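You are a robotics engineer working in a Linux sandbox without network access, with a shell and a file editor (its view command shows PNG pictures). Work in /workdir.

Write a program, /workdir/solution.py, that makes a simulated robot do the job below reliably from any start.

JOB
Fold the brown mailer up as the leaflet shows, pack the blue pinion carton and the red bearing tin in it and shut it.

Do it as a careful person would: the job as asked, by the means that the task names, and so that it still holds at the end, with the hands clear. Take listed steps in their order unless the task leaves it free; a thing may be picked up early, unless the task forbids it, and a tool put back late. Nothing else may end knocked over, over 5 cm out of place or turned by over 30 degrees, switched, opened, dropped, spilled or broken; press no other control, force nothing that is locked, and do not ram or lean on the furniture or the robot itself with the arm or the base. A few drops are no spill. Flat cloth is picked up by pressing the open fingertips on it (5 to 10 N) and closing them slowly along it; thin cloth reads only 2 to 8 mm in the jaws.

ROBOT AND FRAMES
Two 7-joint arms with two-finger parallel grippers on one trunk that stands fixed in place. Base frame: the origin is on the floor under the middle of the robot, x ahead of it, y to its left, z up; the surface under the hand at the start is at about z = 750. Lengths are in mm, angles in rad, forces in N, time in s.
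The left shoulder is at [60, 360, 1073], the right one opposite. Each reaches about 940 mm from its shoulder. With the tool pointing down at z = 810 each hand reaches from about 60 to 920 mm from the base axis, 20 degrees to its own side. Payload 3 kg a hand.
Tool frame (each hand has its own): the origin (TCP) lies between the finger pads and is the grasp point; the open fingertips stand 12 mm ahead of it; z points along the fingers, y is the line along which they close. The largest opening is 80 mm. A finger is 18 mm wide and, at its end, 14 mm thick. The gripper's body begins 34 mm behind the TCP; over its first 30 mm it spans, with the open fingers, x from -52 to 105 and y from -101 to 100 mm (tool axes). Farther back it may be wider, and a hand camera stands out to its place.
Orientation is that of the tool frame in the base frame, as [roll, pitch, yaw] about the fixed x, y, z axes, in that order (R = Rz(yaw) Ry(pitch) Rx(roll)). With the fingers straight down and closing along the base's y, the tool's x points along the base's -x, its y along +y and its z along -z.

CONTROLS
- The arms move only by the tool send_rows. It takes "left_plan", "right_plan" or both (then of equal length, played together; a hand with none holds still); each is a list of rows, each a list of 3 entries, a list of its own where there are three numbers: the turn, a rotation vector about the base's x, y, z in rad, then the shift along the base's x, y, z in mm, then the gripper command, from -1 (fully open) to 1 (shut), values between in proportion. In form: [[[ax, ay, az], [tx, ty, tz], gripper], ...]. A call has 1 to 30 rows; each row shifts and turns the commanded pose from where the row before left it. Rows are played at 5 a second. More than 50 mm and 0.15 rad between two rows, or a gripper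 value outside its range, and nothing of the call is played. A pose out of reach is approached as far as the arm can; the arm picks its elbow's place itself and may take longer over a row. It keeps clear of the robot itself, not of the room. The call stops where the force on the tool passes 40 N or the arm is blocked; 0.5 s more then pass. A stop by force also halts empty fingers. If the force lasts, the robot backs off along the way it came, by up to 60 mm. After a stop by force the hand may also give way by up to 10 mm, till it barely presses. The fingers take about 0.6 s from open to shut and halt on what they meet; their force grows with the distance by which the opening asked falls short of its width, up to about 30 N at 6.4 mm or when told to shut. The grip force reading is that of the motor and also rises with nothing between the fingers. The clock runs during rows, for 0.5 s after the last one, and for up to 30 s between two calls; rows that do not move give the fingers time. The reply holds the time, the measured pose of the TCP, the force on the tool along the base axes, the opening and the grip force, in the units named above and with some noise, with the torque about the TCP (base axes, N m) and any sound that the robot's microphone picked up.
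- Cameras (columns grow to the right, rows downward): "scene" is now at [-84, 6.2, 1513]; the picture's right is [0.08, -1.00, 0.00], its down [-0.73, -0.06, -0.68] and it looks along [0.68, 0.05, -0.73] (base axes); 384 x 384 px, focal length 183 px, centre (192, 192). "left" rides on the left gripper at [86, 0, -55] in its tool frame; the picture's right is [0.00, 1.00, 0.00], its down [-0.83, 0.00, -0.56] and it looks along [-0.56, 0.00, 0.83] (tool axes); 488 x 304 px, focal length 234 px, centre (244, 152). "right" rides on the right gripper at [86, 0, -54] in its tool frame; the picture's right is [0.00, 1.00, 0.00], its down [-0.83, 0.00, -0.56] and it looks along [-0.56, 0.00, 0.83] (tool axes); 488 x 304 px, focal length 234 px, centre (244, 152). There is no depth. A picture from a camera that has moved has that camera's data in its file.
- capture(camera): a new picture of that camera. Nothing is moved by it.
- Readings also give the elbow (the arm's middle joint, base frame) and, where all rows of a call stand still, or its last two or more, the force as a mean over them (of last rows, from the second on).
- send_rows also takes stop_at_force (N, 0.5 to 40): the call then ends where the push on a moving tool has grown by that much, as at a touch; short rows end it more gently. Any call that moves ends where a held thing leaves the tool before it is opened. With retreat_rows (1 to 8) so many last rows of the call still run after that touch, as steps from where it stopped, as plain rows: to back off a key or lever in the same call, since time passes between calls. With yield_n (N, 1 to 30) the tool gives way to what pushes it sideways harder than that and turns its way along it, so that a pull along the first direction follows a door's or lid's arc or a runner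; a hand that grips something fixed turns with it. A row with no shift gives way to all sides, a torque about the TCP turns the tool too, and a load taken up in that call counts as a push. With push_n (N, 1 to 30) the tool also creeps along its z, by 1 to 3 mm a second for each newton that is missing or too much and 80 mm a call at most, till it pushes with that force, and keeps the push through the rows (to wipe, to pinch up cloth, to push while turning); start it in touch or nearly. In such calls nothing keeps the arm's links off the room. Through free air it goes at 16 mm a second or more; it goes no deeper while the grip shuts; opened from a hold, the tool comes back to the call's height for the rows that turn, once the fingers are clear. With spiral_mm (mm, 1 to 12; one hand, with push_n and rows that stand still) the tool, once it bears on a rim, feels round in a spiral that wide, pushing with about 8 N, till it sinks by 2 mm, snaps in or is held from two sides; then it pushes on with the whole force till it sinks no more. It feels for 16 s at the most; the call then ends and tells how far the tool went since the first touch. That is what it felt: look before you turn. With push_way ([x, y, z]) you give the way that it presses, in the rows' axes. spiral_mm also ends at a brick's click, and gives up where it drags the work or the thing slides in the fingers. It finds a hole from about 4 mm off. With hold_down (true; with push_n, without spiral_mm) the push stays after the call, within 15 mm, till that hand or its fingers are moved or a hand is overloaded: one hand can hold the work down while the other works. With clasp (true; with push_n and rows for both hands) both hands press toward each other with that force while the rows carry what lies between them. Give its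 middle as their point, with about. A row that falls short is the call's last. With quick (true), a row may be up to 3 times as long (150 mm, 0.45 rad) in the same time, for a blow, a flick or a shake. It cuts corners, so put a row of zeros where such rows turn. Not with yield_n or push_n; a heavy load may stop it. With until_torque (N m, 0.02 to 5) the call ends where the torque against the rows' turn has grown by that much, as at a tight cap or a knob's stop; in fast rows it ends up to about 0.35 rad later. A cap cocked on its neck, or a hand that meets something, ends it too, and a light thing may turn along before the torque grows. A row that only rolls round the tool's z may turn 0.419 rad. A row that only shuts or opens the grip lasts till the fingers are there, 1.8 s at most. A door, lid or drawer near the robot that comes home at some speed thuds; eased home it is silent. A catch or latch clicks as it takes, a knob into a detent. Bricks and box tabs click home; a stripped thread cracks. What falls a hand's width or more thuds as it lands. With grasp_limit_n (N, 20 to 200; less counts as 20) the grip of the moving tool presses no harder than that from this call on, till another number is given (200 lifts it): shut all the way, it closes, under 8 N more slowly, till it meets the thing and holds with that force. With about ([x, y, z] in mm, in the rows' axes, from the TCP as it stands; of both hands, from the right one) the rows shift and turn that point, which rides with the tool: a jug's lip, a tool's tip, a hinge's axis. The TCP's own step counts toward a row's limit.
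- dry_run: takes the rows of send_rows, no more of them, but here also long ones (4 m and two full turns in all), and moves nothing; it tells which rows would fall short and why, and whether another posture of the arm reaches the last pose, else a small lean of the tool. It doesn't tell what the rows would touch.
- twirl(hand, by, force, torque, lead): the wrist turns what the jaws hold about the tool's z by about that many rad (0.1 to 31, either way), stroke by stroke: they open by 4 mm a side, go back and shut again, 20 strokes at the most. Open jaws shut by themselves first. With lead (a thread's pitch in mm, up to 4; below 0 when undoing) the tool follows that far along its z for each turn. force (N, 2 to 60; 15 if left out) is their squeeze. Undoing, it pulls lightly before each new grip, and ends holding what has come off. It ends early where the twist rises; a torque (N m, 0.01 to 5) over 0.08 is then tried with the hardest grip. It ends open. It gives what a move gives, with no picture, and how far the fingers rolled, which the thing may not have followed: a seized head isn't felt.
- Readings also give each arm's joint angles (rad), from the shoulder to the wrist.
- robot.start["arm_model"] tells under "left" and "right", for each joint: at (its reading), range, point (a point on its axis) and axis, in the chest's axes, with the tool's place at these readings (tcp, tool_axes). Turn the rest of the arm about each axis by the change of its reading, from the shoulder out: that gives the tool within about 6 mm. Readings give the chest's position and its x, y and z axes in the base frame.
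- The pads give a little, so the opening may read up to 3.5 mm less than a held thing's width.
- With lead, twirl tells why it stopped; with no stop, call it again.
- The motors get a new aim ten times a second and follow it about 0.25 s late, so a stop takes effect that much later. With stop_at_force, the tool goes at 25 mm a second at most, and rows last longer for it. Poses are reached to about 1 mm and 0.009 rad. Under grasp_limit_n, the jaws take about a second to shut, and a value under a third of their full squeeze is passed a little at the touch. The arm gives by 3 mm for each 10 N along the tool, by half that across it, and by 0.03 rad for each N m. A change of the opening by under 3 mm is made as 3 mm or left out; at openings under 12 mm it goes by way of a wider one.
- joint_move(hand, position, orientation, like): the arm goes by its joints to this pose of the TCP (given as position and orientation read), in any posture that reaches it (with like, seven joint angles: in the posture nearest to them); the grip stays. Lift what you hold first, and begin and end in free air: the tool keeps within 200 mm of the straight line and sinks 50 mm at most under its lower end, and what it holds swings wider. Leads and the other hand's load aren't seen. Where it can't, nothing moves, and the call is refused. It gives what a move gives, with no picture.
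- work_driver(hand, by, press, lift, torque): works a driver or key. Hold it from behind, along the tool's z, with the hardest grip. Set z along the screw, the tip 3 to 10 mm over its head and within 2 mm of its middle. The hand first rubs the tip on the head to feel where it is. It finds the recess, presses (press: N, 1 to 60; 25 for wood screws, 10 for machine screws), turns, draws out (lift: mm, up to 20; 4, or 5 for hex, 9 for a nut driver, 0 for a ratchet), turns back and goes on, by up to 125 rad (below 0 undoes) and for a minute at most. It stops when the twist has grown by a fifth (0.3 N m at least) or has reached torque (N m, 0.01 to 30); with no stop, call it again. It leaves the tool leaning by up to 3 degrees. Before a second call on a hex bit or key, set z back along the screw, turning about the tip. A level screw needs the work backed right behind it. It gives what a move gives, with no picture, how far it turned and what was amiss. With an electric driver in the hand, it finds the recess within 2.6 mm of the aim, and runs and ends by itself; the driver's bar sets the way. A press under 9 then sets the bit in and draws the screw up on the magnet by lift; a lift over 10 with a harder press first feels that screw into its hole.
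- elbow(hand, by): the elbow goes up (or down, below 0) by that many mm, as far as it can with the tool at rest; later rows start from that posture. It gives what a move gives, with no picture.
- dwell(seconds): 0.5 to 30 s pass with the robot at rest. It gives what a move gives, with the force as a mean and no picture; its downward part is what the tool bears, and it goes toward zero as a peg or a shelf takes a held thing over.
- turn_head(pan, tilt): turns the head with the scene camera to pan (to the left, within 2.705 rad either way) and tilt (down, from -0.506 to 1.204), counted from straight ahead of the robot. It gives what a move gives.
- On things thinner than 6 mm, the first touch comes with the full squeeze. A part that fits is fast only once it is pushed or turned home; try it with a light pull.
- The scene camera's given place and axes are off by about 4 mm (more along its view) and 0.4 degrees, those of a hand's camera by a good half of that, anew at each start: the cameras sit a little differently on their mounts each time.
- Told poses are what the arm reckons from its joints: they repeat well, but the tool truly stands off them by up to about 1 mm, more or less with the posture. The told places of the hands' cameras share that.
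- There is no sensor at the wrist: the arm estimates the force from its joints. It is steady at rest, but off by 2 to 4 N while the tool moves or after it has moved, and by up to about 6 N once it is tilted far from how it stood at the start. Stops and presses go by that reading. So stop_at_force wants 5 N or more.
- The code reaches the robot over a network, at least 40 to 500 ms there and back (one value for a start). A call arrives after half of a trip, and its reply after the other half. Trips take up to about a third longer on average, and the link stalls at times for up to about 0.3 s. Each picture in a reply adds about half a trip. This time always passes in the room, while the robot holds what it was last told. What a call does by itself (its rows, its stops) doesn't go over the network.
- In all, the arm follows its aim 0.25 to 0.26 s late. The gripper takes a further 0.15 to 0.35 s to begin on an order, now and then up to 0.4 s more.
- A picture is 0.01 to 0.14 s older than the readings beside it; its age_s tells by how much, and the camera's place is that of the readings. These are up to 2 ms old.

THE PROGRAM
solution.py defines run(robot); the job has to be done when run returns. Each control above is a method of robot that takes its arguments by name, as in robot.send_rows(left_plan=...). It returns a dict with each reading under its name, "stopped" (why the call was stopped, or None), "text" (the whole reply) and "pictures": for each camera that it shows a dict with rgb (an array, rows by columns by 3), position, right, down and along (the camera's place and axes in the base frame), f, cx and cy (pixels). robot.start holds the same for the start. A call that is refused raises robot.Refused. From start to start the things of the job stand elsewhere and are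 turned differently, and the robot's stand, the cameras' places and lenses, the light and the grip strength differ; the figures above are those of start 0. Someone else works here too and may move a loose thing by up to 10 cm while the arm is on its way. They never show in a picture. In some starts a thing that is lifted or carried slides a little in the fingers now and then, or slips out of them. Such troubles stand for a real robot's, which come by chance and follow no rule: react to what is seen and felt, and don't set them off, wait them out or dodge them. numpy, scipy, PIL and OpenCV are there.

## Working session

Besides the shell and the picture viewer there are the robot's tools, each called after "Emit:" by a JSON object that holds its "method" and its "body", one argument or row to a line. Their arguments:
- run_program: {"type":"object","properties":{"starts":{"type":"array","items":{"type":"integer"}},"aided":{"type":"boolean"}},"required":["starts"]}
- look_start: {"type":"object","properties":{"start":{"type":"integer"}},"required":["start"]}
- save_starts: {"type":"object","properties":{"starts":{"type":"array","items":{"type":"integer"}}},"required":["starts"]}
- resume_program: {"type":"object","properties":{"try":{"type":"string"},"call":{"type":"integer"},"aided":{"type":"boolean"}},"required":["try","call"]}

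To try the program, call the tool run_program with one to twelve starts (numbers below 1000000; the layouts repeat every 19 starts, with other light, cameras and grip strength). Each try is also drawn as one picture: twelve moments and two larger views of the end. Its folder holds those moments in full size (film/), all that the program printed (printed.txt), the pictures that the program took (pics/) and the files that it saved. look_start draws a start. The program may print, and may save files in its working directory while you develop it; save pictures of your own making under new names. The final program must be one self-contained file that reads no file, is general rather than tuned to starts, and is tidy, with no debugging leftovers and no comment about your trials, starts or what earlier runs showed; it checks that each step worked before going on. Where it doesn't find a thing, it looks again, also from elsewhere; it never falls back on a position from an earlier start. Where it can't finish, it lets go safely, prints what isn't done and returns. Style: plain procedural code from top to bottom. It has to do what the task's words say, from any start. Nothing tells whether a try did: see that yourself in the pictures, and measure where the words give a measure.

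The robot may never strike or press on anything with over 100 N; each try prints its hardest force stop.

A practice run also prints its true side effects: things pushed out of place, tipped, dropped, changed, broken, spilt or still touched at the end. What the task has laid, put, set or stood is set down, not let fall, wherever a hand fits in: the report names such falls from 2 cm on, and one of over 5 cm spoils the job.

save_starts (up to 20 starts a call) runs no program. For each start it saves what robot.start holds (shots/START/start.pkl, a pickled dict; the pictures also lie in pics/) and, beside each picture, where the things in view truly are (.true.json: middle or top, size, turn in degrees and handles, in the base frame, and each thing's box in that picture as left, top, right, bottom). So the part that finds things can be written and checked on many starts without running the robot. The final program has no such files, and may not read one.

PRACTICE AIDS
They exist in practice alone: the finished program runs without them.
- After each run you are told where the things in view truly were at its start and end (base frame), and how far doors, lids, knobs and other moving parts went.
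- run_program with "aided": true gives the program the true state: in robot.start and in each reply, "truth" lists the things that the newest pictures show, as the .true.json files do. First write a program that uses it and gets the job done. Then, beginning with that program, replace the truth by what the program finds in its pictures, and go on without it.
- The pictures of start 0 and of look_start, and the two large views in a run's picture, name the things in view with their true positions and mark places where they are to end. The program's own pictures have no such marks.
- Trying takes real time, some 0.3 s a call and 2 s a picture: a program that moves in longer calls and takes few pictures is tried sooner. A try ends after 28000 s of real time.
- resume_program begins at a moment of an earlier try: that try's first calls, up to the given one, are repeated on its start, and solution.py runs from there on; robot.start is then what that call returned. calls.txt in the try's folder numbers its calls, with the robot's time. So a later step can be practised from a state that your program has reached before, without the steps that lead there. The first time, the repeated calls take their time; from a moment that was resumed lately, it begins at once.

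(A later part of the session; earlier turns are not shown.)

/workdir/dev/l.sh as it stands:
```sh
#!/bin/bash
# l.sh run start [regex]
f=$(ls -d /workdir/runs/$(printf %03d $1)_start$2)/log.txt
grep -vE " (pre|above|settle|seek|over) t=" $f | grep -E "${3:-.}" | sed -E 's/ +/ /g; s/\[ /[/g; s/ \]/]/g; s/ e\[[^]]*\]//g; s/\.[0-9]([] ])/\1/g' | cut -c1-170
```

```bash
cd /workdir; dev/l.sh 31 5 | grep -vE " (ready|touch|down|hold|held|bite|let|snap|ears) " | sed -E 's/tuck=2. //; s/lw=-. //;s/rw=-. //; s/Lid=-.. //; s/rT=1 //; s/lfe.*rbe=.. //' | cut -c1-250; ls runs/031_start5/pics | grep png
```

```text
['stopped', 'text', 'clock', 'left_position', 'left_orientation', 'left_force', 'left_moment', 'left_finger_gap', 'left_gripper_force', 'left_joint angles', 'left_elbow',
frame 433 -6 -2 n=14 res 0.6
1 travel t=319 l p[-0 187 168] F[-1 -0 0] g59 F=88 B=89 lO=50 lT=12 lI=27 rO=1 | 0 0 1 y-0 t0
 q 0.14 -0.01 -0 2.63 1.31 1 -0.95 got -0.26 -0.01 0 2.63 1.32 1.01 -0.95 elbow [139 347 1389]
3 roll t=326 l p[-0 79 79] F[-0 1. 2] g54 F=88 B=89 lO=90 lT=17 lI=44 rO=1 | 0 0 1 y-0 t0
4 roll t=329 l p[0 65 65] F[0. 1 0] g45 F=88 B=89 lO=89 lT=26 lI=84 rO=1 | 0 0 1 y-0 t0
5 roll t=331 l p[-0 64 61] F[-0 0 -0] g41 F=88 B=89 lO=89 lT=27 lI=94 rO=1 | 0 0 1 y-0 t0
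6 roll t=333 l p[-0 66 53] F[1 0 0] g37 F=88 B=89 lO=89 lT=29 lI=103 rO=1 | 0 0 1 y-0 t0
7 roll t=335 l p[-0 70 47] F[-0 -0 1] g29 F=88 B=89 lO=89 lT=31 lI=115 rO=1 | 0 -1 1 y-0 t0
8 roll t=338 l p[-0 73 42] F[-1 -2. 1] g24 F=88 B=89 lO=90 lT=31 lI=126 rO=1 | -1 -1 1 y-0 t0
9 roll t=339 l p[0 76 41] F[-0 -4 0] g16 F=88 B=89 lO=90 lT=35 lI=130 rO=1 | 0 0 1 y-0 t0
10 pinch t=341 l p[0 78 39] F[-0 2 1.] g12 STOP stopped in row 3 (right hand): limit at 40 N ; reset F=88 B=89 lO=90 lT=44 lI=127 rO=1 Lid=-47
11 repin t=342 r p[-0 -83 69] F[-1 -2 16] g43 F=88 B=89 lO=90 lT=50 lI=125 rO=1 | 0 0 2 y-0 t0
12 pinch t=344 l p[0 79 39] F[-0 1 3.] g10 F=89 B=89 lO=90 lT=53 lI=123 rO=1 | 0 0 1 y-0 t0
13 pinch t=346 l p[0 80 38] F[0 -1 2] g9 F=89 B=89 lO=90 lT=58 lI=121 rO=1 | 0 0 1 y-0 t0
14 ease t=348 l p[-0 78 38] F[0 1 1] g12 F=89 B=89 lO=90 lT=52 lI=122 rO=1 | -1 0 1 y-0 t0
17 open t=354 l p[-0 78 39] F[-1 -1 1] g39 F=89 B=89 lO=88 lT=44 lI=111 rO=1 | -1 0 1 y-0 t0
18 up t=356 l p[-0 79 108] F[-1 0 -1] g39 F=89 B=89 lO=52 lT=30 lI=67 rO=1 | -1 0 1 y-0 t0
20 up t=358 r p[-0 -83 76] F[0 -0 0] g43 F=75 B=70 lO=52 lT=30 lI=67 rO=1 | -1 1 1 y-0 t0
21 up t=360 r p[-0 -83 124] F[0 0 -0] g43 F=75 B=70 lO=52 lT=30 lI=67 rO=1 | -1 1 1 y-0 t0
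164_right.png
181_left.png
185_left.png
189_right.png
```

```bash
cd /workdir; ls; cat dev/lib.py dev/geo.py
```

```text
__pycache__
dev
m.png
m2.png
m3.png
pics
rect.py
runs
shots
solution.py
start0
t1.py
t2.py
import numpy as np, json, pickle, re
from scipy.spatial.transform import Rotation as Rot
np.set_printoptions(precision=1,suppress=True,linewidth=200)
S={}
A=lambda *x: np.array(x,float)
def unit(v):
    v=np.array(v,float); return v/np.linalg.norm(v)
def log(*a):
    with open('log.txt','a') as f: print(*a,file=f)
def init(robot):
    setframe([0,0,750],0); S['robot']=robot; S['r']=robot.start; S['parts']={}; S['n']=0; S['pin']={}
    S['g']={h:(1-robot.start[h+'_finger_gap']/40 if robot.start[h+'_gripper_force']<3 else 1) for h in('left','right')}
    S['g']={h:float(np.clip(g,-1,1)) for h,g in S['g'].items()}
    S['cmd']={h:meas(h) for h in('left','right')}
    note(robot.start)
def setframe(o,yaw):
    c,s=np.cos(yaw),np.sin(yaw); S['o']=np.array(o,float); S['M']=np.array([[c,-s,0],[s,c,0],[0,0,1]])
def note(r):
    S['r']={**S['r'],**r}
    S['now']={t['name']:t for t in r.get('truth',[])}
    S['parts'].update(S['now'])
def meas(h):
    r=S['r']; return np.array(r[h+'_position']), Rot.from_euler('xyz',r[h+'_orientation']).as_matrix()
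def loc(p): return S['M'].T@(np.array(p)-S['o'])
def wor(p): return S['M']@np.array(p,float)+S['o']
def ori(z,x):
    z=unit(z); x=np.array(x,float); x=unit(x-z*(x@z)); return np.stack([x,np.cross(z,x),z],1)
SHORT={'front wall':'F','back wall':'B','left front ear':'lfe','right front ear':'rfe','left back ear':'lbe','right back ear':'rbe','left outer wall':'lO','left wall top':'lT','left inner wall':'lI','right outer wall':'rO','right wall top':'rT','right inner wall':'rI','lid':'Lid','tuck flap':'tuck','left lid wing':'lw','right lid wing':'rw'}
def state():
    s=''
    for k,v in SHORT.items():
        t=S['now'].get('brown mailer '+k)
        if t and abs(t['now'])>0.5: s+=' %s=%.0f'%(v,t['now'])
    t=S['now'].get('brown mailer')
    if t: s+=' | %.0f %.0f %.0f y%.0f t%s'%(*loc(t['centre']),t['yaw']+90-np.degrees(np.arctan2(S['M'][1,0],S['M'][0,0])),t['tilt'])
    return s
def report(tag,hs):
    r=S['r']; s='%d %s t=%.0f'%(S['n'],tag,r['clock'])
    for h in hs:
        p,R=meas(h); s+=' %s p%s e%s F%s g%.1f'%(h[0],loc(p),S['M'].T@(p-S['cmd'][h][0]),S['M'].T@np.array(r[h+'_force']),r[h+'_finger_gap'])
    if r['stopped']: s+=' STOP '+str(r['stopped']).replace('(the readings are from after the stop)','').replace('the commanded pose is now the measured one','reset').replace('the force on the tool passed its','')
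    ex=[l[l.find('(row'):][:60] if 'out of reach' in l else l for l in r['text'].split('\n') if not l.startswith(('left_','right_','clock','chest','head','left joints','right joints','truth','stops so far','stopped in'))]
    log(s+state(),*ex)
def call(name,**kw):
    S['n']+=1; r=getattr(S['robot'],name)(**kw); note(r)
    with open('calls.jsonl','a') as f: print(json.dumps({'n':S['n'],'name':name,'kw':kw,**{k:v for k,v in r.items() if k.startswith(('left_','right_'))}},default=list),file=f)
    return r
def rows_for(h,wps):
    p0,R0=S['cmd'][h]; g0=S['g'][h]; rows=[]
    for p,R,g in wps:
        rows.append([[float(x) for x in Rot.from_matrix(R@R0.T).as_rotvec()],[float(x) for x in p-p0],float(g)]); p0,R0=p,R
    return rows
def go(tag='',step=40,turn=.14,still=0,retry=3,**kw):
    """left/right: list of (local TCP, local R, grip or None); same count when both"""
    plans={h:kw.pop(h) for h in('left','right') if h in kw}
    cur={h:(*S['cmd'][h],S['g'][h]) for h in plans}; out={h:[] for h in plans}
    for i in range(max(len(v) for v in plans.values())):
        tg={}
        for h,v in plans.items():
            w=v[min(i,len(v)-1)]
            tg[h]=(wor(w[0]),S['M']@w[1],w[2] if len(w)>2 and w[2] is not None else cur[h][2])
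        rv={h:Rot.from_matrix(tg[h][1]@cur[h][1].T).as_rotvec() for h in plans}
        n=max(int(max(np.linalg.norm(tg[h][0]-cur[h][0])/step,np.linalg.norm(rv[h])/turn))+1 for h in plans)
        for h in plans:
            for k in range(1,n+1):
                out[h].append((cur[h][0]+(tg[h][0]-cur[h][0])*k/n,Rot.from_rotvec(rv[h]*k/n).as_matrix()@cur[h][1],tg[h][2]))
        cur=tg
    for h in plans: out[h]+=[out[h][-1]]*still
    N=len(out[h])
    if S.get('check',True):
        w=99
        for i in sorted(set(list(range(0,N,2))+[N-1])):
            q=[out[k][i] if k in out else (*S['cmd'][k],S['g'][k]) for k in('left','right')]
            w=min(w,clearance(*q))
        if w<12: log('   CLEARANCE',tag,w)
        if w<3: raise RuntimeError('hands would meet at '+tag)
    tries=0
    while N:
        n=min(30,N)
        r=call('send_rows',**{h+'_plan':rows_for(h,out[h][:n]) for h in plans},**kw)
        for h in plans:
            p,R,g=out[h][n-1]; S['cmd'][h]=(p,R); S['g'][h]=g
        report(tag,list(plans))
        lim=r['stopped'] and 'limit' in r['stopped']
        if r['stopped'] or 'push_n' in kw:
            for h in (('left','right') if lim else plans): S['cmd'][h]=meas(h)
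        if 'out of reach' in r['text']:
            for h in plans:
                if h+' hand out of reach' in r['text']: S['cmd'][h]=meas(h)
            S['short']=S.get('short',0)+1
            break
        if lim:
            for h in S['pin']:
                if h not in plans: repin(h)
            tries+=1
            if tries>retry: break
            k=max(0,int(re.search(r'row (\d+)',r['stopped']).group(1))-2)
            for h in plans: out[h]=out[h][k:]
            m=max(int(max(np.linalg.norm(out[h][0][0]-S['cmd'][h][0])/min(step,8),Rot.from_matrix(out[h][0][1]@S['cmd'][h][1].T).magnitude()/turn))+1 for h in plans)
            for h in plans:
                (p0,R0),(p,R,g)=S['cmd'][h],out[h][0]; w=Rot.from_matrix(R@R0.T).as_rotvec()
                out[h]=[(p0+(p-p0)*j/m,Rot.from_rotvec(w*j/m).as_matrix()@R0,g) for j in range(1,m)]+out[h]
        elif r['stopped']: break
        else:
            for h in plans: out[h]=out[h][n:]
        N=len(out[list(plans)[0]])
    return r
def repin(h):
    p,R=S['pin'][h]; S['pin']={k:v for k,v in S['pin'].items() if k!=h}
    go('repin',**{h:[(loc(p),S['M'].T@R)]},step=2)
    S['pin'][h]=(p,R)
def here(h):
    p,R=S['cmd'][h]; return loc(p),S['M'].T@R
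def snap(c):
    r=call('capture',camera=c); log('%d snap %s'%(S['n'],c)+state()); return r['pictures'][c]
CT=np.array([[0,1,0],[-.826,0,-.5636],[-.5636,0,.826]]).T
def campose(pos,at,down):
    al=unit(np.array(at,float)-pos); d=np.array(down,float); d=unit(d-al*(d@al))
    R=np.stack([np.cross(d,al),d,al],1)@CT.T
    u,_,vt=np.linalg.svd(R);R=u@vt
    return np.array(pos,float)-R@A(86,0,-55),R
MODEL={'':(0,0),'back wall':(51.5,0),'front wall':(-51.5,0),'left back ear':(82.8,80),'left front ear':(-82.8,80),'right back ear':(82.8,-80),'right front ear':(-82.8,-80),'left inner wall':(0,151.1),'right inner wall':(0,-151.1),'left lid wing':(160.6,72),'right lid wing':(160.6,-72),'left outer wall':(0,83.2),'right outer wall':(0,-83.2),'left wall top':(0,144.2),'right wall top':(0,-144.2),'lid':(112.5,0),'tuck flap':(212.1,0)}
def truthframe():
    m=[];w=[]
    for k,v in MODEL.items():
        t=S['parts'].get(('brown mailer '+k).strip())
        if t: m.append(complex(*v)); w.append(complex(*t.get('pivot',t['centre'])[:2]))
    m=np.array(m);w=np.array(w); a=np.angle(np.sum((w-w.mean())*np.conj(m-m.mean()))); o=w.mean()-m.mean()*np.exp(1j*a)
    setframe([o.real,o.imag,750],a); log('frame',o.real,o.imag,a)
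def tip(p,R): return np.array(p,float)-12*R[:,2],R
rad=np.radians
def tilted(lean,deg,x):
    """fingers point down, the hand leans by deg towards the horizontal direction lean; tool x as near to x as can be"""
    l=unit([lean[0],lean[1],0]); return ori(-np.sin(rad(deg))*l+A(0,0,-np.cos(rad(deg))),x)
def fverts(gap):
    return np.array([[sx*x,sy*(gap/2+y),z] for sx in(1,-1) for sy in(1,-1) for y in(0,14) for x,z in((8.8,12),)])
def low(R,gap=0): return -(fverts(gap)@R.T)[:,2].min()
def err(h): return S['M'].T@(meas(h)[0]-S['cmd'][h][0])
def land(h,u,v,z,R,g,press):
    gap=40*(1-g); l=low(R,gap)
    go('above',**{h:[(A(u,v,z+l+30),R,g),(A(u,v,z+l+3.5),R,g)]},still=2)
    e=err(h)
    go('land',**{h:[(A(u,v,z+l-press)-e,R,g)]},step=1,still=2)
    log('   contact z err',loc(meas(h)[0])[2]-l-z)
    return e,loc(meas(h)[0])[2]

from scipy.spatial import cKDTree, ConvexHull
def _surf(v,d=6):
    v=np.array(v,float); out=[]
    for t in v[ConvexHull(v).simplices]:
        n=int(max(np.linalg.norm(t[i]-t[i-1]) for i in range(3))/d)+1
        out+=[t[0]+(t[1]-t[0])*i/n+(t[2]-t[0])*j/n for i in range(n+1) for j in range(n+1-i)]
    return np.unique(np.round(np.array(out)/4)*4,axis=0)
def _cyl(r,z0,z1): return [[r*np.cos(a),r*np.sin(a),z] for a in np.arange(12)*np.pi/6 for z in(z0,z1)]
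BODYV=[[[sx*x,sy*y,z] for sx in(1,-1) for sy in(1,-1) for x,y,z in((20,60,-34),(16,100,-34),(20,103,-44),(32,60,-64),(22,103,-95),(32,50,-100))],
  [[93+a,b,-60+c] for a in(-18,18) for b in(-15,15) for c in(-18,18)],[[x,y,z+c] for x,z in((30,-88),(90,-62)) for y in(-6,6) for c in(-6,6)],
  _cyl(46,-105,-265),_cyl(40,-115,-150)+[[62,62,-115],[62,62,-150],[62,-62,-115],[62,-62,-150]]]
BODY=np.vstack([_surf(v) for v in BODYV])
FINGV=[[x*sx,y,z] for sx in(1,-1) for x,y,z in((8.8,0,12),(8.8,14,12),(10.5,0,-34),(10.5,26,-34),(10.5,26,-26))]
FING=_surf(FINGV,4)
def handpts(p,R,g):
    f=FING+A(0,20*(1-g),0); return np.vstack([BODY,f,f*A(1,-1,1)])@R.T+p
def clearance(a,b):
    return cKDTree(handpts(*a)).query(handpts(*b),distance_upper_bound=60)[0].min()
def settle(spec,tag='settle',pre=(0,0,0)):
    """spec: hand -> (u,v,surface z,R,g,press mm). Lands the hands and presses."""
    hs=list(spec); T={h:A(s[0],s[1],s[2]+low(s[3],40*(1-s[4]))) for h,s in spec.items()}
    go('above',**{h:[(T[h]+A(0,0,25),spec[h][3],spec[h][4]),(T[h]+A(0,0,3),spec[h][3],spec[h][4])] for h in hs},still=2)
    e={h:err(h) for h in hs}
    for k in range(4):
        r=go(tag,**{h:[(T[h]-e[h]-A(0,0,min(1.5,spec[h][5])),spec[h][3],spec[h][4])] for h in hs},step=.7)
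        if not r['stopped']: break
        for h in hs: e[h]=e[h]*0
    if max(s[5] for s in spec.values())>1.5:
        go('press',**{h:[(T[h]-e[h]-A(0,0,spec[h][5])+A(*pre),spec[h][3],spec[h][4])] for h in hs},step=2)
    return e
def variant():
    P=np.array([[379,-49],[529,60],[555,49],[437,77],[456,66],[434,-8],[526,-29],[375,25],[544,1],[551,0],[470,17],[567,-16],[439,-45],[474,-69],[470,34],[512,77],[558,-18],[412,-20],[423,59]])
    return int(np.argmin(np.linalg.norm(P-S['o'][:2],axis=1)))
def seek(h,p,R,g,tol=.35):
    """bring the measured TCP to p; returns the steady error"""
    for k in range(3):
        d=loc(meas(h)[0])-p
        if abs(d[2])<tol and np.linalg.norm(d)<1.2: break
        go('seek',**{h:[(here(h)[0]-d,R,g)]},step=3,still=1)
    return err(h)
def corner(H,d,s,z,lean=0,g=.7,e=0,side=1):
    """finger pose with its inner tip corner at distance s along d from hinge point H and height z; side=1: camera outward"""
    d=unit([d[0],d[1],0]); R=tilted(d,lean,side*d)
    return A(H[0],H[1],z)+s*d-R@A(-8.8*side,0,12)-e,R,g
def onface(r,a): a=rad(a); return r*np.cos(a)+1.5*np.sin(a),1.5+r*np.sin(a)-1.5*np.cos(a)
def ang(n): 
    t=S['now'].get('brown mailer '+n); return t['now'] if t else None
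def edge_lift(h,H,d,r0,z0,amax=50,bite=6,g=.7):
    p,R,_=corner(H,d,r0+3,z0+1.2,g=g)
    go('over',**{h:[(p+A(0,0,30),R,g),(p+A(0,0,2.5),R,g)]},still=1)
    e=seek(h,p,R,g)
    r=r0-bite
    go('bite',**{h:[corner(H,d,r,z0+1.2,g=g,e=e)]},step=2,still=1)
    go('lift',**{h:[corner(H,d,(r+max(0,a-20)/10)*np.cos(rad(a)),z0+1.2+r*np.sin(rad(a)),g=g,e=e) for a in [2,4,7,10,14,19,25,31,37,43,amax]]},step=9)
    return e
def catch(H,d,r0,e,g=.7,a0=50,aend=65):
    W=[corner(H,d,r0+4,r0*np.sin(rad(a0)),g=g,e=e),corner(H,d,r0+4,5,g=g,e=e)]
    for a in range(15,aend+1,10):
        s,z=onface(r0,a); W.append(corner(H,d,s,max(5,z-9),g=g,e=e))
    return W
```

```bash
cd /workdir; cat dev/model.py dev/s1.py
```

```text
# name: (parent, hinge point, outward direction)
TREE={'F':('',(-51.5,0),(-1,0)),'B':('',(51.5,0),(1,0)),'Lid':('B',(112.5,0),(1,0)),'tuck':('Lid',(212.1,0),(1,0))}
for _n,_s in(('l',1),('r',-1)):
    TREE.update({_n+'fe':('F',(-82.8,80*_s),(0,_s)),_n+'be':('B',(82.8,80*_s),(0,_s)),_n+'O':('',(0,83.2*_s),(0,_s)),
      _n+'T':(_n+'O',(0,144.2*_s),(0,_s)),_n+'I':(_n+'T',(0,151.1*_s),(0,_s)),_n+'w':('Lid',(160.6,72*_s),(0,_s))})
def fk(n,angles):
    if n=='': return np.eye(3),np.zeros(3)
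    par,h,d=TREE[n]; R0,t0=fk(par,angles); h=A(*h,1.5)
    R=Rot.from_rotvec(np.cross(A(*d,0),A(0,0,1))*rad(angles.get(n,0))).as_matrix()
    return R0@R,R0@(h-R@h)+t0
def angles(): return {v:S['parts']['brown mailer '+k]['now'] for k,v in SHORT.items() if 'brown mailer '+k in S['parts']}
def truthframe():
    now={v:S['now']['brown mailer '+k] for k,v in SHORT.items() if 'brown mailer '+k in S['now']}
    an={k:t['now'] for k,t in now.items()}; m=[];w=[]
    def known(n): return n=='' or (n in an and known(TREE[n][0]))
    for k,t in now.items():
        if known(TREE[k][0]) and TREE[k][0] not in('Lid',):
            R,o=fk(TREE[k][0],an); m.append(complex(*(R@A(*TREE[k][1],1.5)+o)[:2])); w.append(complex(*t['pivot'][:2]))
    if 'brown mailer' in S['now']: m.append(0j); w.append(complex(*S['now']['brown mailer']['centre'][:2]))
    m=np.array(m);w=np.array(w); a=np.angle(np.sum((w-w.mean())*np.conj(m-m.mean()))); o=w.mean()-m.mean()*np.exp(1j*a)
    setframe([o.real,o.imag,750],a); log('frame %.1f %.1f %.1f n=%d res %.1f'%(o.real,o.imag,np.degrees(a),len(m),np.abs(m*np.exp(1j*a)+o-w).max()))
def hold(t): call('dwell',seconds=t); log('%d  held'%S['n'],t,state())
def ev(a): return A(np.cos(rad(a)),0,np.sin(rad(a)))
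def chain(b,l,t,v,r=27,x=(0,1,0),pull=0):
    p=A(51.5,v,1.5)+61*ev(b)+(99.6+pull)*ev(b+l)+r*ev(b+l+t)
    return p,ori(-ev(b+l+t),x),1
def lerp(a,b,n): return [np.array(a,float)+(np.array(b,float)-np.array(a,float))*k/n for k in range(1,n+1)]
def up(h,d=60,**k):
    p,R=here(h); go('up',**{h:[(p+A(0,0,d),R)]},**k)
def drag(y,yaw=0,dx=0):
    R=tilted([-1,0],12,[-1,0,0]); goal=[S['o'][0]+dx,y,750]
    go('pre',right=[(A(0,0,150),R,-1)],left=[(A(60,330,250),tilted([0,1],0,[-1,0,0]),.7)]); snap('right')
    for k in range(8):
        truthframe()
        if np.linalg.norm(S['o']-goal)<8 and abs(np.arctan2(S['M'][1,0],S['M'][0,0])-yaw)<.05: break
        settle({'right':(0,0,3,R,-1,2.2)})
        p,R=here('right'); setframe(goal,yaw)
        go('drag',right=[(p,R)],step=6,turn=.03)
        up('right',15)
def force(h): return S['M'].T@np.array(S['r'][h+'_force'])
def G(gap): return 1-gap/40
def pin(h,u,v,z,R,gap,press=7,pre=(0,0,0)):
    settle({h:(u,v,z,R,G(gap),press)},pre=pre); S['pin'][h]=S['cmd'][h]
def unpin(h,d=60):
    S['pin'].pop(h); p,R=here(h); go('up',**{h:[(p+A(0,0,12),R)]},step=4); go('up',**{h:[(p+A(0,0,d),R)]})
def pry(h,H,d,r0,R,g,c,ok,aend=55,want=6,lean=0):
    """c: the point of the hand (tool axes) that takes the edge"""
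    d3=A(*d,0); e=np.zeros(3)
    def P(s,z,l=0):
        Q=Rot.from_rotvec(np.cross(A(0,0,1),d3)*rad(l)).as_matrix()@R
        return A(*H,z)+s*d3-Q@c-e,Q,g
    z0=(R@c)[2]+low(R,40*(1-g))
    go('over',**{h:[P(r0+5,z0+30),P(r0+5,z0+3.5)]},still=1)
    e=err(h); f0=force(h)@d3
    go('touch',**{h:[P(r0+5,z0-1.5)]},step=1,retry=0)
    dz=loc(meas(h)[0])[2]-P(r0+5,z0)[0][2]-e[2]; log('   table at %.2f'%dz); z0+=np.clip(dz,-1.2,1.2)
    for n in range(4):
        go('ready',**{h:[P(r0+5,z0+1.1)]},step=2)
        e=seek(h,P(r0+5,z0+1.1)[0]+e,R,g)
        s=r0-2.5
        for k in range(3):
            go('bite',**{h:[P(r0+.5,z0+1.1),P(s,z0+.5)] if k==0 else [P(s,z0+.5)]},step=2.5); f=force(h)@d3-f0
            if f>want-1.5 or k==2: break
            s-=min(3,(want-f)/2)
        arc=lambda a:((s-a/16)*np.cos(rad(a)),z0+(s-a/16)*np.sin(rad(a)),lean*a/aend)
        go('down',**{h:[P(s,z0-2.5)]},step=1,retry=0)
        go('lift',**{h:[P(*arc(a)) for a in [0,2,6,11,17,24,31,39,47,aend]]},step=10,retry=1)
        x,z,l=arc(aend)
        go('let',**{h:[P(r0*np.cos(rad(45)),r0*np.sin(rad(45))+2,l),P(r0*.87+4,r0*.5+4,l/2),P(r0+5,r0*.3),P(r0+5,z0+5)]},step=12)
        if ok(): break
    return e
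def elbows(by=-60,hs=('left','right')):
    for h in hs: call('elbow',hand=h,by=by)
V=tilted([-1,0],0,[-1,0,0])
def arm_fk(h,q):
    st=S['robot'].start if 'arm_model' in S['robot'].start else S['start0']
    m=st['arm_model'][h]; R=np.eye(3); t=np.array(st['chest position'],float); P=[]; X=[]
    for p,a,d in zip(np.array(m['point']),m['axis'],q-np.array(m['at'])):
        a=unit(a); r=Rot.from_rotvec(a*d).as_matrix(); P.append(R@p+t); X.append(R@a); t=t+R@(p-r@p); R=R@r
    return R@m['tcp']+t,R@np.array(m['tool_axes']).T,np.array(P),np.array(X)
def posture(h,p,R,q3=0):
    m=S['robot'].start['arm_model'][h]; lo,hi=np.array(m['range']).T; best=None
    for q7 in np.linspace(lo[6]+.8,hi[6]-.8,3):
        q=A(np.arctan2(p[1]-(360 if h=='left' else -360),p[0]-60),.3,q3,2.1,0,.8,q7)
        for _ in range(40):
            t,Q,P,X=arm_fk(h,q); e=np.r_[(p-t)/300,Rot.from_matrix(R@Q.T).as_rotvec()]
            J=np.vstack([np.cross(X,t-P).T/300,X.T])*A(1,1,.05,1,1,1,1)
            q=np.clip(q+np.clip(J.T@np.linalg.solve(J@J.T+1e-4*np.eye(6),e)*A(1,1,.05,1,1,1,1),-.3,.3),lo+.05,hi-.05)
            if np.abs(e).max()<5e-4: break
        c=np.abs(e).max()*100+abs(q[4])+abs(q[2]-q3)
        if best is None or c<best[0]: best=c,q
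    return best[1]
def travel(h,p,R,q3=0):
    p,R=wor(p),S['M']@R; q=posture(h,p,R,q3)
    call('joint_move',hand=h,position=[float(x) for x in p],orientation=[float(x) for x in Rot.from_matrix(R).as_euler('xyz')],like=[float(x) for x in q])
    S['cmd'][h]=(p,R); report('travel',[h]); log('    q',*np.round(q,2),'got',*np.round(S['r'][h+'_joint angles'],2),'elbow',np.array(S['r'][h+'_elbow']))

HAND={1:'left',-1:'right'}
def front_wall(over=133):
    g=.7
    Hd=tilted([1,0],20,[1,0,0])
    go('pre',right=[(A(-60,-100,100),V,g),(A(-125,-30,60),V,g)],left=[(A(100,200,150),tilted([1,0],5,[0,1,0]),-1),(A(33,20,60),Hd,-1)]); snap('right'); truthframe()
    elbows()
    pin('left',33,15,3,Hd,80,8,pre=(-2,0,0))
    H,d,r0=(-51.5,-30),(-1,0),60.5
    e=pry('right',H,d,r0,V,g,A(-8.8,0,12),lambda:angles().get('F',30)>18,lean=15)
    Q=lambda a,r=48,l=20: corner(H,d,*onface(r,a),lean=l,e=e)
    go('fold',right=[corner(H,d,56,8,lean=5,e=e),corner(H,d,50,16,lean=12,e=e)]+[Q(a) for a in np.linspace(35,over,8)],step=12)
    hold(4)
    go('back',right=[Q(a) for a in np.linspace(over,70,5)]+[corner(H,d,35,55,lean=20,e=e),corner(H,d,40,110,lean=20,e=e)],step=14,still=2)
    unpin('left',70)
def wing_pose(b,dr,side=1,back=0,gap=0):
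    s=ev(dr); vv=A(0,side,0); z=-(np.cos(rad(35))*s+np.sin(rad(35))*vv)
    return A(51.5,0,1.5)+61*ev(b)+58*s+103*vv-back*z,ori(z,vv),G(gap)
def back_wall(over=135):
    R=tilted([1,0],2.4,[0,1,0])
    go('pre',left=[(A(120,100,130),tilted([1,0],10,[1,1,0]),-1),(A(230,0,120),R,-1)],right=[(A(-100,-30,130),V,-.6),(A(-30,-30,130),V,-.6)]); snap('left'); truthframe()
    pin('right',-30,-35,3,tilted([-1,0],7,[-1,0,0]),64,8,pre=(1,0,0))
    e=pry('left',(212.1,-10),(1,0),55,R,-1,A(0,40,12),lambda:angles().get('tuck',30)>18)
    v=40
    pad=lambda s,z,v:(A(212.1+s,v,z)-R@A(0,40,12)-e,R,-1)
    go('fold',left=[pad(60,8,20),pad(52,8,20),pad(46,16,20)]+[pad(*onface(44,a),20) for a in np.linspace(38,102,6)],step=12); hold(1.5)
    truthframe()
    R2=tilted([1,0],8,[0,1,0]); p=chain(0,0,82,v)[0]-e
    go('in',left=[pad(36,34,20),(p,R2,-1)],step=12)
    go('shut',left=[(p,R2,g) for g in (-.6,-.2,.1,.4,.6,.7,.8,.9,1)],still=3)
    def path(tag,keys,n=6,**k):
        W=[]
        for a,b in zip(keys,keys[1:]):
            for q in lerp(a,b,n):
                p,R,g=chain(q[0],q[1],q[2]-q[0]-q[1],v); W.append((p-e,R,g))
        return go(tag,left=W,step=20,**k)
    path('up',[(0,0,82),(3,12,85),(40,16,85),(70,15,75)],n=5); hold(3)
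    path('down',[(70,15,75),(42,6,72)])
    p,R,_=chain(42,6,24,v)
    go('open',left=[(p,R,0)],still=3); truthframe()
    go('off',left=[(p-50*R[:,2],R,-1),wing_pose(40,48,back=110,gap=80),wing_pose(40,48,back=55,gap=80)])
    go('wing',left=[wing_pose(40,48,gap=80)],step=15)
    go('shut',left=[wing_pose(40,48,gap=g) for g in(60,40,25,15,8,0)],still=4)
    go('z',left=[wing_pose(*q) for q in lerp((40,48),(over,48),14)],step=10); hold(4)
    go('back',left=[wing_pose(*q) for q in lerp((over,48),(78,38),7)],step=12)
    go('open',left=[wing_pose(78,38,gap=60)],still=3)
    go('off',left=[wing_pose(78,38,gap=60,back=60)])
    unpin('right',110)
def ear(s,k,W0,emax=152):
    """s: side; k: -1 front, 1 back"""
    h=HAND[s]; R=tilted([0,s],15 if k<0 else 0,[-1,0,0])
    def P(e,z,W,w=42):
        c,sn=np.cos(rad(e)),np.sin(rad(e)); uh=51.5+(z-1.5)/np.tan(rad(W))
        n=w*sn-1.5*c+(-9 if e<=90 else 9); v=80+w*c+1.5*sn+14
        return A(k*(uh-n),s*v,z)-12*R[:,2],R,1
    out=51.5+58/np.tan(rad(W0))+15
    go('pre',**{h:[(A(k*out,s*165,130),R,1),(A(k*out,s*165,48),R,1),(A(k*out,s*130,48),R,1)]},step=25)
    if k>0: W=[P(10,34,W0,34),P(30,36,W0+3,35),P(50,39,W0+4,37),P(70,41,W0+4,40),P(90,41,W0+3,42),P(110,39,W0+2,31),P(125,35,W0+1,36),P(140,31,W0,40),P(emax,27,W0-2,42)]
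    else: W=[P(e,34,W0,w) for e,w in((10,34),(30,35),(50,37),(70,40),(90,42),(110,31),(125,36),(140,40),(emax+2,41))]
    go('ear',**{h:W[:5]},step=12)
    go('ear',**{h:W[5:]},step=12); hold(3)
    go('back',**{h:W[-2:3:-1]+[(W[4][0]+A(0,s*14,0),R,1),(W[4][0]+A(0,s*20,75),R,1)]},step=16,still=1)
def ears(s):
    h=HAND[s]
    go('pre',**{h:[(A(-20,s*165,150),V,1)]}); snap(h); truthframe()
    grip_front(-s); truthframe()
    ear(s,-1,87); ear(s,1,max(angles().get('B',0),50))
def grip_front(s):
    h=HAND[s]; R=Rot.from_rotvec([0,-rad(3),0]).as_matrix()@tilted([0,s],35,[0,s,0]); p=A(-54.2,s*55,54)
    go('pre',**{h:[(p+A(-8,s*15,75),R,G(60)),(p+A(-8,0,0),R,G(60))]},step=25)
    go('hold',**{h:[(p+A(-8+2*i,0,0),R,G(g)) for i,g in enumerate((45,30,20,10,0))]},still=4)
    go('hold',**{h:[(p-A(0,0,4),R,1)]},step=2); S['pin'][h]=S['cmd'][h]
def let_front(s):
    h=HAND[s]; S['pin'].pop(h); p,R=here(h)
    go('let',**{h:[(p+A(0,0,4),R,1),(p+A(0,0,4),R,G(40))]},still=3)
    go('up',**{h:[(p+A(0,s*30,90),R,G(40))]})
def side_point(O,D,r):
    """point of the inner wall's outer face: outer wall angle, inner wall direction"""
    f=lambda a:A(np.cos(rad(a)),np.sin(rad(a)))
    return A(83.2,1.5)+61*f(O)+6.9*f((O+D)/2)+r*f(D)+1.5*f(D-90)
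def raise_side(s):
    h=HAND[s]; g=.7; u=-28; R=tilted([0,s],0,[0,s,0])
    go('pre',**{h:[(A(u,s*222,110),R,g)]}); snap(h); truthframe()
    H,d=(u,s*147.6),(0,s)
    e=pry(h,H,d,63.5,R,g,A(-8.8,0,12),lambda:angles().get(h[0]+'I',30)+angles().get(h[0]+'T',0)>16,lean=10,aend=62)
    def Q(v,z,l): return corner((u,0),d,v,z,lean=l,e=e)
    def arc(D,l,r=46):
        T=max(0,D-133); f=lambda a:A(np.cos(rad(a)),np.sin(rad(a)))
        return Q(*(A(144.2,1.5)+6.9*f(T)+r*f(D)+1.5*f(D-90)),l)
    go('fold',**{h:[Q(209,6,5),Q(203,13,12)]+[arc(D,20,48) for D in np.linspace(38,133,8)]},step=12)
    go('flat',**{h:[arc(145,20),arc(157,16),arc(168,10),arc(179,3)]},step=8); hold(3)
    go('back',**{h:[arc(160,15),arc(135,20),arc(110,20),arc(85,20),Q(180,60,20),Q(185,140,10)]},step=20,still=1)
def two(s,v,z,lean,gap,u=0):
    """the outer finger's tip corner at (v,z)"""
    R=tilted([0,s],lean,[-1,0,0])
    return A(u,s*v,z)-R@A(0,s*gap/2,12),R,G(gap)
```

```bash
cd /workdir; cat dev/s2.py dev/e15.py; cat dev/e16.py; cat dev/l.sh; cat dev/mock.py
```

```text
def inner_pose(s,O,D,gap=0,back=0,r=45,u=0):
    f=lambda a:A(np.cos(rad(a)),np.sin(rad(a)))
    v,z=A(83.2,1.5)+61*f(O)+6.9*f(O+.25*(D-O))+(r+back)*f(D)
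    return A(u,s*v,z),ori(A(0,-s*f(D)[0],-f(D)[1]),[-1,0,0]),G(gap)
def lift_outer(s,D1=106):
    h=HAND[s]; P=lambda *a,**k:inner_pose(s,*a,**k)
    go('pre',**{h:[P(0,88,80,back=70),P(0,88,80)]},step=25)
    go('shut',**{h:[P(0,88,g) for g in(60,40,25,15,8,0)]},still=4)
    go('outer',**{h:[P(*q) for q in lerp((0,88),(92,D1),14)]},step=10); hold(4)
    go('back',**{h:[P(*q) for q in lerp((92,D1),(58,100),6)]},step=12)
    go('open',**{h:[P(58,100,60)]},still=3)
    go('off',**{h:[P(58,100,60,back=50)]},still=2)
def P1(W): return 51.5+63.2*np.cos(rad(W+22.3)),1.5+63.2*np.sin(rad(W+22.3))
def press_ears(s,Wend=89):
    h=HAND[s]; R0=tilted([0,s],14,[0,s,0]); an=angles(); F0,B0=an['F'],an['B']
    v=80-24*np.sin(rad((an[h[0]+'fe']+an[h[0]+'be'])/2-90))
    def P(F,B,dz,tilt=0):
        (a,za),(b,zb)=P1(F),P1(B); R=Rot.from_rotvec([0,np.arctan2(za+tilt-zb,a+b),0]).as_matrix()@R0
        return A((b-a)/2,s*v,(za+tilt+zb)/2+dz)-12*R[:,2],R,G(a+b-14)
    def shifted(B,dz,tilt):
        p,R,g=P(F0,F0,dz,tilt); return p+A(P1(B)[0]-P1(F0)[0],0,P1(B)[1]-P1(F0)[1]),R,g
    go('pre',**{h:[shifted(B0,50,5),shifted(B0,5,5)]},still=2); e=err(h)
    E=lambda w:(w[0]-e,*w[1:])
    go('land',**{h:[E(shifted(B0,-2.5,5))]},step=2,still=1)
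    go('back',**{h:[E(shifted(B,-2.5,5)) for B in np.linspace(B0,F0,4)]},step=3,still=1)
    go('level',**{h:[E(P(F0,F0,-3.5))]},turn=.02,still=1)
    for W in np.linspace(F0,Wend,5)[1:]:
        go('ears',**{h:[E(P(W,W,-3.5))]},still=1)
    go('ears',**{h:[E(P(Wend,Wend,-6))]},step=1,still=1)
    S['pin'][h]=S['cmd'][h]
def roll_pose(s,O,D,r=38):
    f=lambda a:A(np.cos(rad(a)),np.sin(rad(a)))
    T=min(65,.45*(D-O))
    vi,zi=A(83.2,1.5)+61*f(O)+6.9*f(O+T)+r*f(D)+1.5*f(D-90)
    if D<138: return two(s,vi+32,zi-45,55,55)
    zo=min(50,zi); vo=85.7
    return two(s,vo,zo,np.degrees(np.arctan2(zi-zo,vo-vi)),np.hypot(vo-vi,zi-zo))
def roll_side(s):
    h=HAND[s]; T=lambda *a:two(s,*a); P=lambda *a,**k:roll_pose(s,*a,**k)
    p,R,g=P(52,95)
    travel(h,p+A(0,s*40,90),R)
    go('pre',**{h:[(p+A(0,s*40,3),R,g)]},step=25)
    go('roll',**{h:[P(52,95),P(60,105),P(70,115),P(80,126),P(90,138)]},step=8,still=1)
    go('roll',**{h:[P(90,D) for D in(150,162,174,186,198)]},step=5,turn=.1,still=1)
    for D in(210,222,236,250,262):
        go('roll',**{h:[P(90,D)]},step=3,still=2,retry=0)
    go('pinch',**{h:[T(85,26,0,9)]},still=4)
    go('pinch',**{h:[T(85,26,0,6)]},still=4)
    go('ease',**{h:[T(85.7,26,0,12)]},still=4)

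def run(robot):
    init(robot); log(list(robot.start)); truthframe(); S['pin']['right']=(S['cmd']['right'][0]-A(0,0,5),S['cmd']['right'][1])
    roll_side(1); snap('left'); hold(1)
    p,R=here('left'); go('open',left=[(p,R,G(40))],still=3); go('up',left=[(p+A(0,0,70),R)],still=3); snap('left')
    unpin('right'); snap('right')

def run(robot):
    init(robot); truthframe(); S['pin']['right']=(S['cmd']['right'][0]-A(0,0,5),S['cmd']['right'][1])
    h='left'; T=lambda *a:two(1,*a)
    def say():
        t=S['now'].get('brown mailer left inner wall'); log('     ',t['now'],loc(t['centre']),loc(t['handles'][0]),S['r']['left_gripper_force'],S['now']['brown mailer left wall top']['now'])
    go('close',left=[T(85.7,26,0,14)],still=3); say()
    for z in(18,15,12,9): go('seat',left=[T(85.7,z,0,14)],step=1,still=2,retry=0); say()
    for g in(10,6,2): go('pinch',left=[T(85,9,0,g)],still=4,retry=0); say()
    p,R=here('left'); go('open',left=[(p,R,G(40))],still=3); go('up',left=[(p+A(0,0,70),R)],still=3); snap('left')
    unpin('right'); snap('right'); hold(5)
#!/bin/bash
# l.sh run start [regex]
f=$(ls -d /workdir/runs/$(printf %03d $1)_start$2)/log.txt
grep -vE " (pre|above|settle|seek|over) t=" $f | grep -E "${3:-.}" | sed -E 's/ +/ /g; s/\[ /[/g; s/ \]/]/g; s/ e\[[^]]*\]//g; s/\.[0-9]([] ])/\1/g' | cut -c1-170
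import pickle,json,sys,os,runpy,numpy as np
from scipy.spatial.transform import Rotation as Rot
sys.path.insert(0,'/workdir/dev'); from arm import Arm,gap
PAR=(43,85,80,45,55)
class Robot:
    class Refused(Exception): pass
    def __init__(s,n):
        s.start=pickle.load(open('/workdir/shots/%d/start.pkl'%n,'rb'))
        s.start['truth']=json.load(open('/workdir/shots/%d/pics/000_scene.true.json'%n))['things']
        s.r=dict(s.start); s.r['stopped']=None; s.r['text']=''; s.n=0; s.arm={h:Arm(s.start,h) for h in('left','right')}
    def rep(s,dt): s.r=dict(s.r); s.r['clock']+=dt; s.n+=1; return s.r
    def send_rows(s,**k):
        s.r=dict(s.r); tr={}
        for h in('left','right'):
            if h+'_plan' not in k: continue
            pl=k[h+'_plan']; assert 1<=len(pl)<=30; json.dumps(pl)
            p=np.array(s.r[h+'_position']); R=Rot.from_euler('xyz',s.r[h+'_orientation'])
            for a,t,g in pl:
                assert np.linalg.norm(a)<=.15 and np.linalg.norm(t)<=50 and -1<=g<=1,(a,t,g)
                p=p+t; R=Rot.from_rotvec(a)*R; tr.setdefault(h,[]).append((p,R.as_matrix()))
            s.r[h+'_position']=list(p); s.r[h+'_orientation']=list(R.as_euler('xyz')); s.r[h+'_finger_gap']=40*(1-g)
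        w=999;bad=''
        for i in sorted(set(list(range(0,len(pl),2))+[len(pl)-1])):
            for h in tr:
                a=s.arm[h]
                if a.ik(*tr[h][i])>5e-3: bad=h+' unreachable'
                m=np.minimum(a.q-a.rng[:,0],a.rng[:,1]-a.q)
                if m.min()<.03 and not bad: bad='%s joint %d limit'%(h,m.argmin()+1)
            w=min(w,gap(s.arm['left'],s.arm['right'],PAR))
        if w<25 or bad: open('log.txt','a').write('   CLEAR arms call %d gap %.0f %s\n'%(s.n+1,w,bad))
        return s.rep(.7+.2*len(pl))
    def capture(s,camera): return s.rep(.4)
    def dwell(s,seconds): return s.rep(seconds)
    def __getattr__(s,n): return lambda **k: s.rep(1)
os.makedirs('/tmp/mock',exist_ok=True); os.chdir('/tmp/mock')
for n in map(int,sys.argv[1:] or [5]):
    if os.path.exists('log.txt'): os.remove('log.txt')
    r=Robot(n); runpy.run_path('/workdir/solution.py')['run'](r)
    print(n,'calls',r.n,'time %.0f'%r.r['clock']); sys.stdout.flush(); os.system('grep -A1 CLEAR log.txt | grep -v ^-- | cut -c1-42 | paste -s -d" " | fold -w 200')
```

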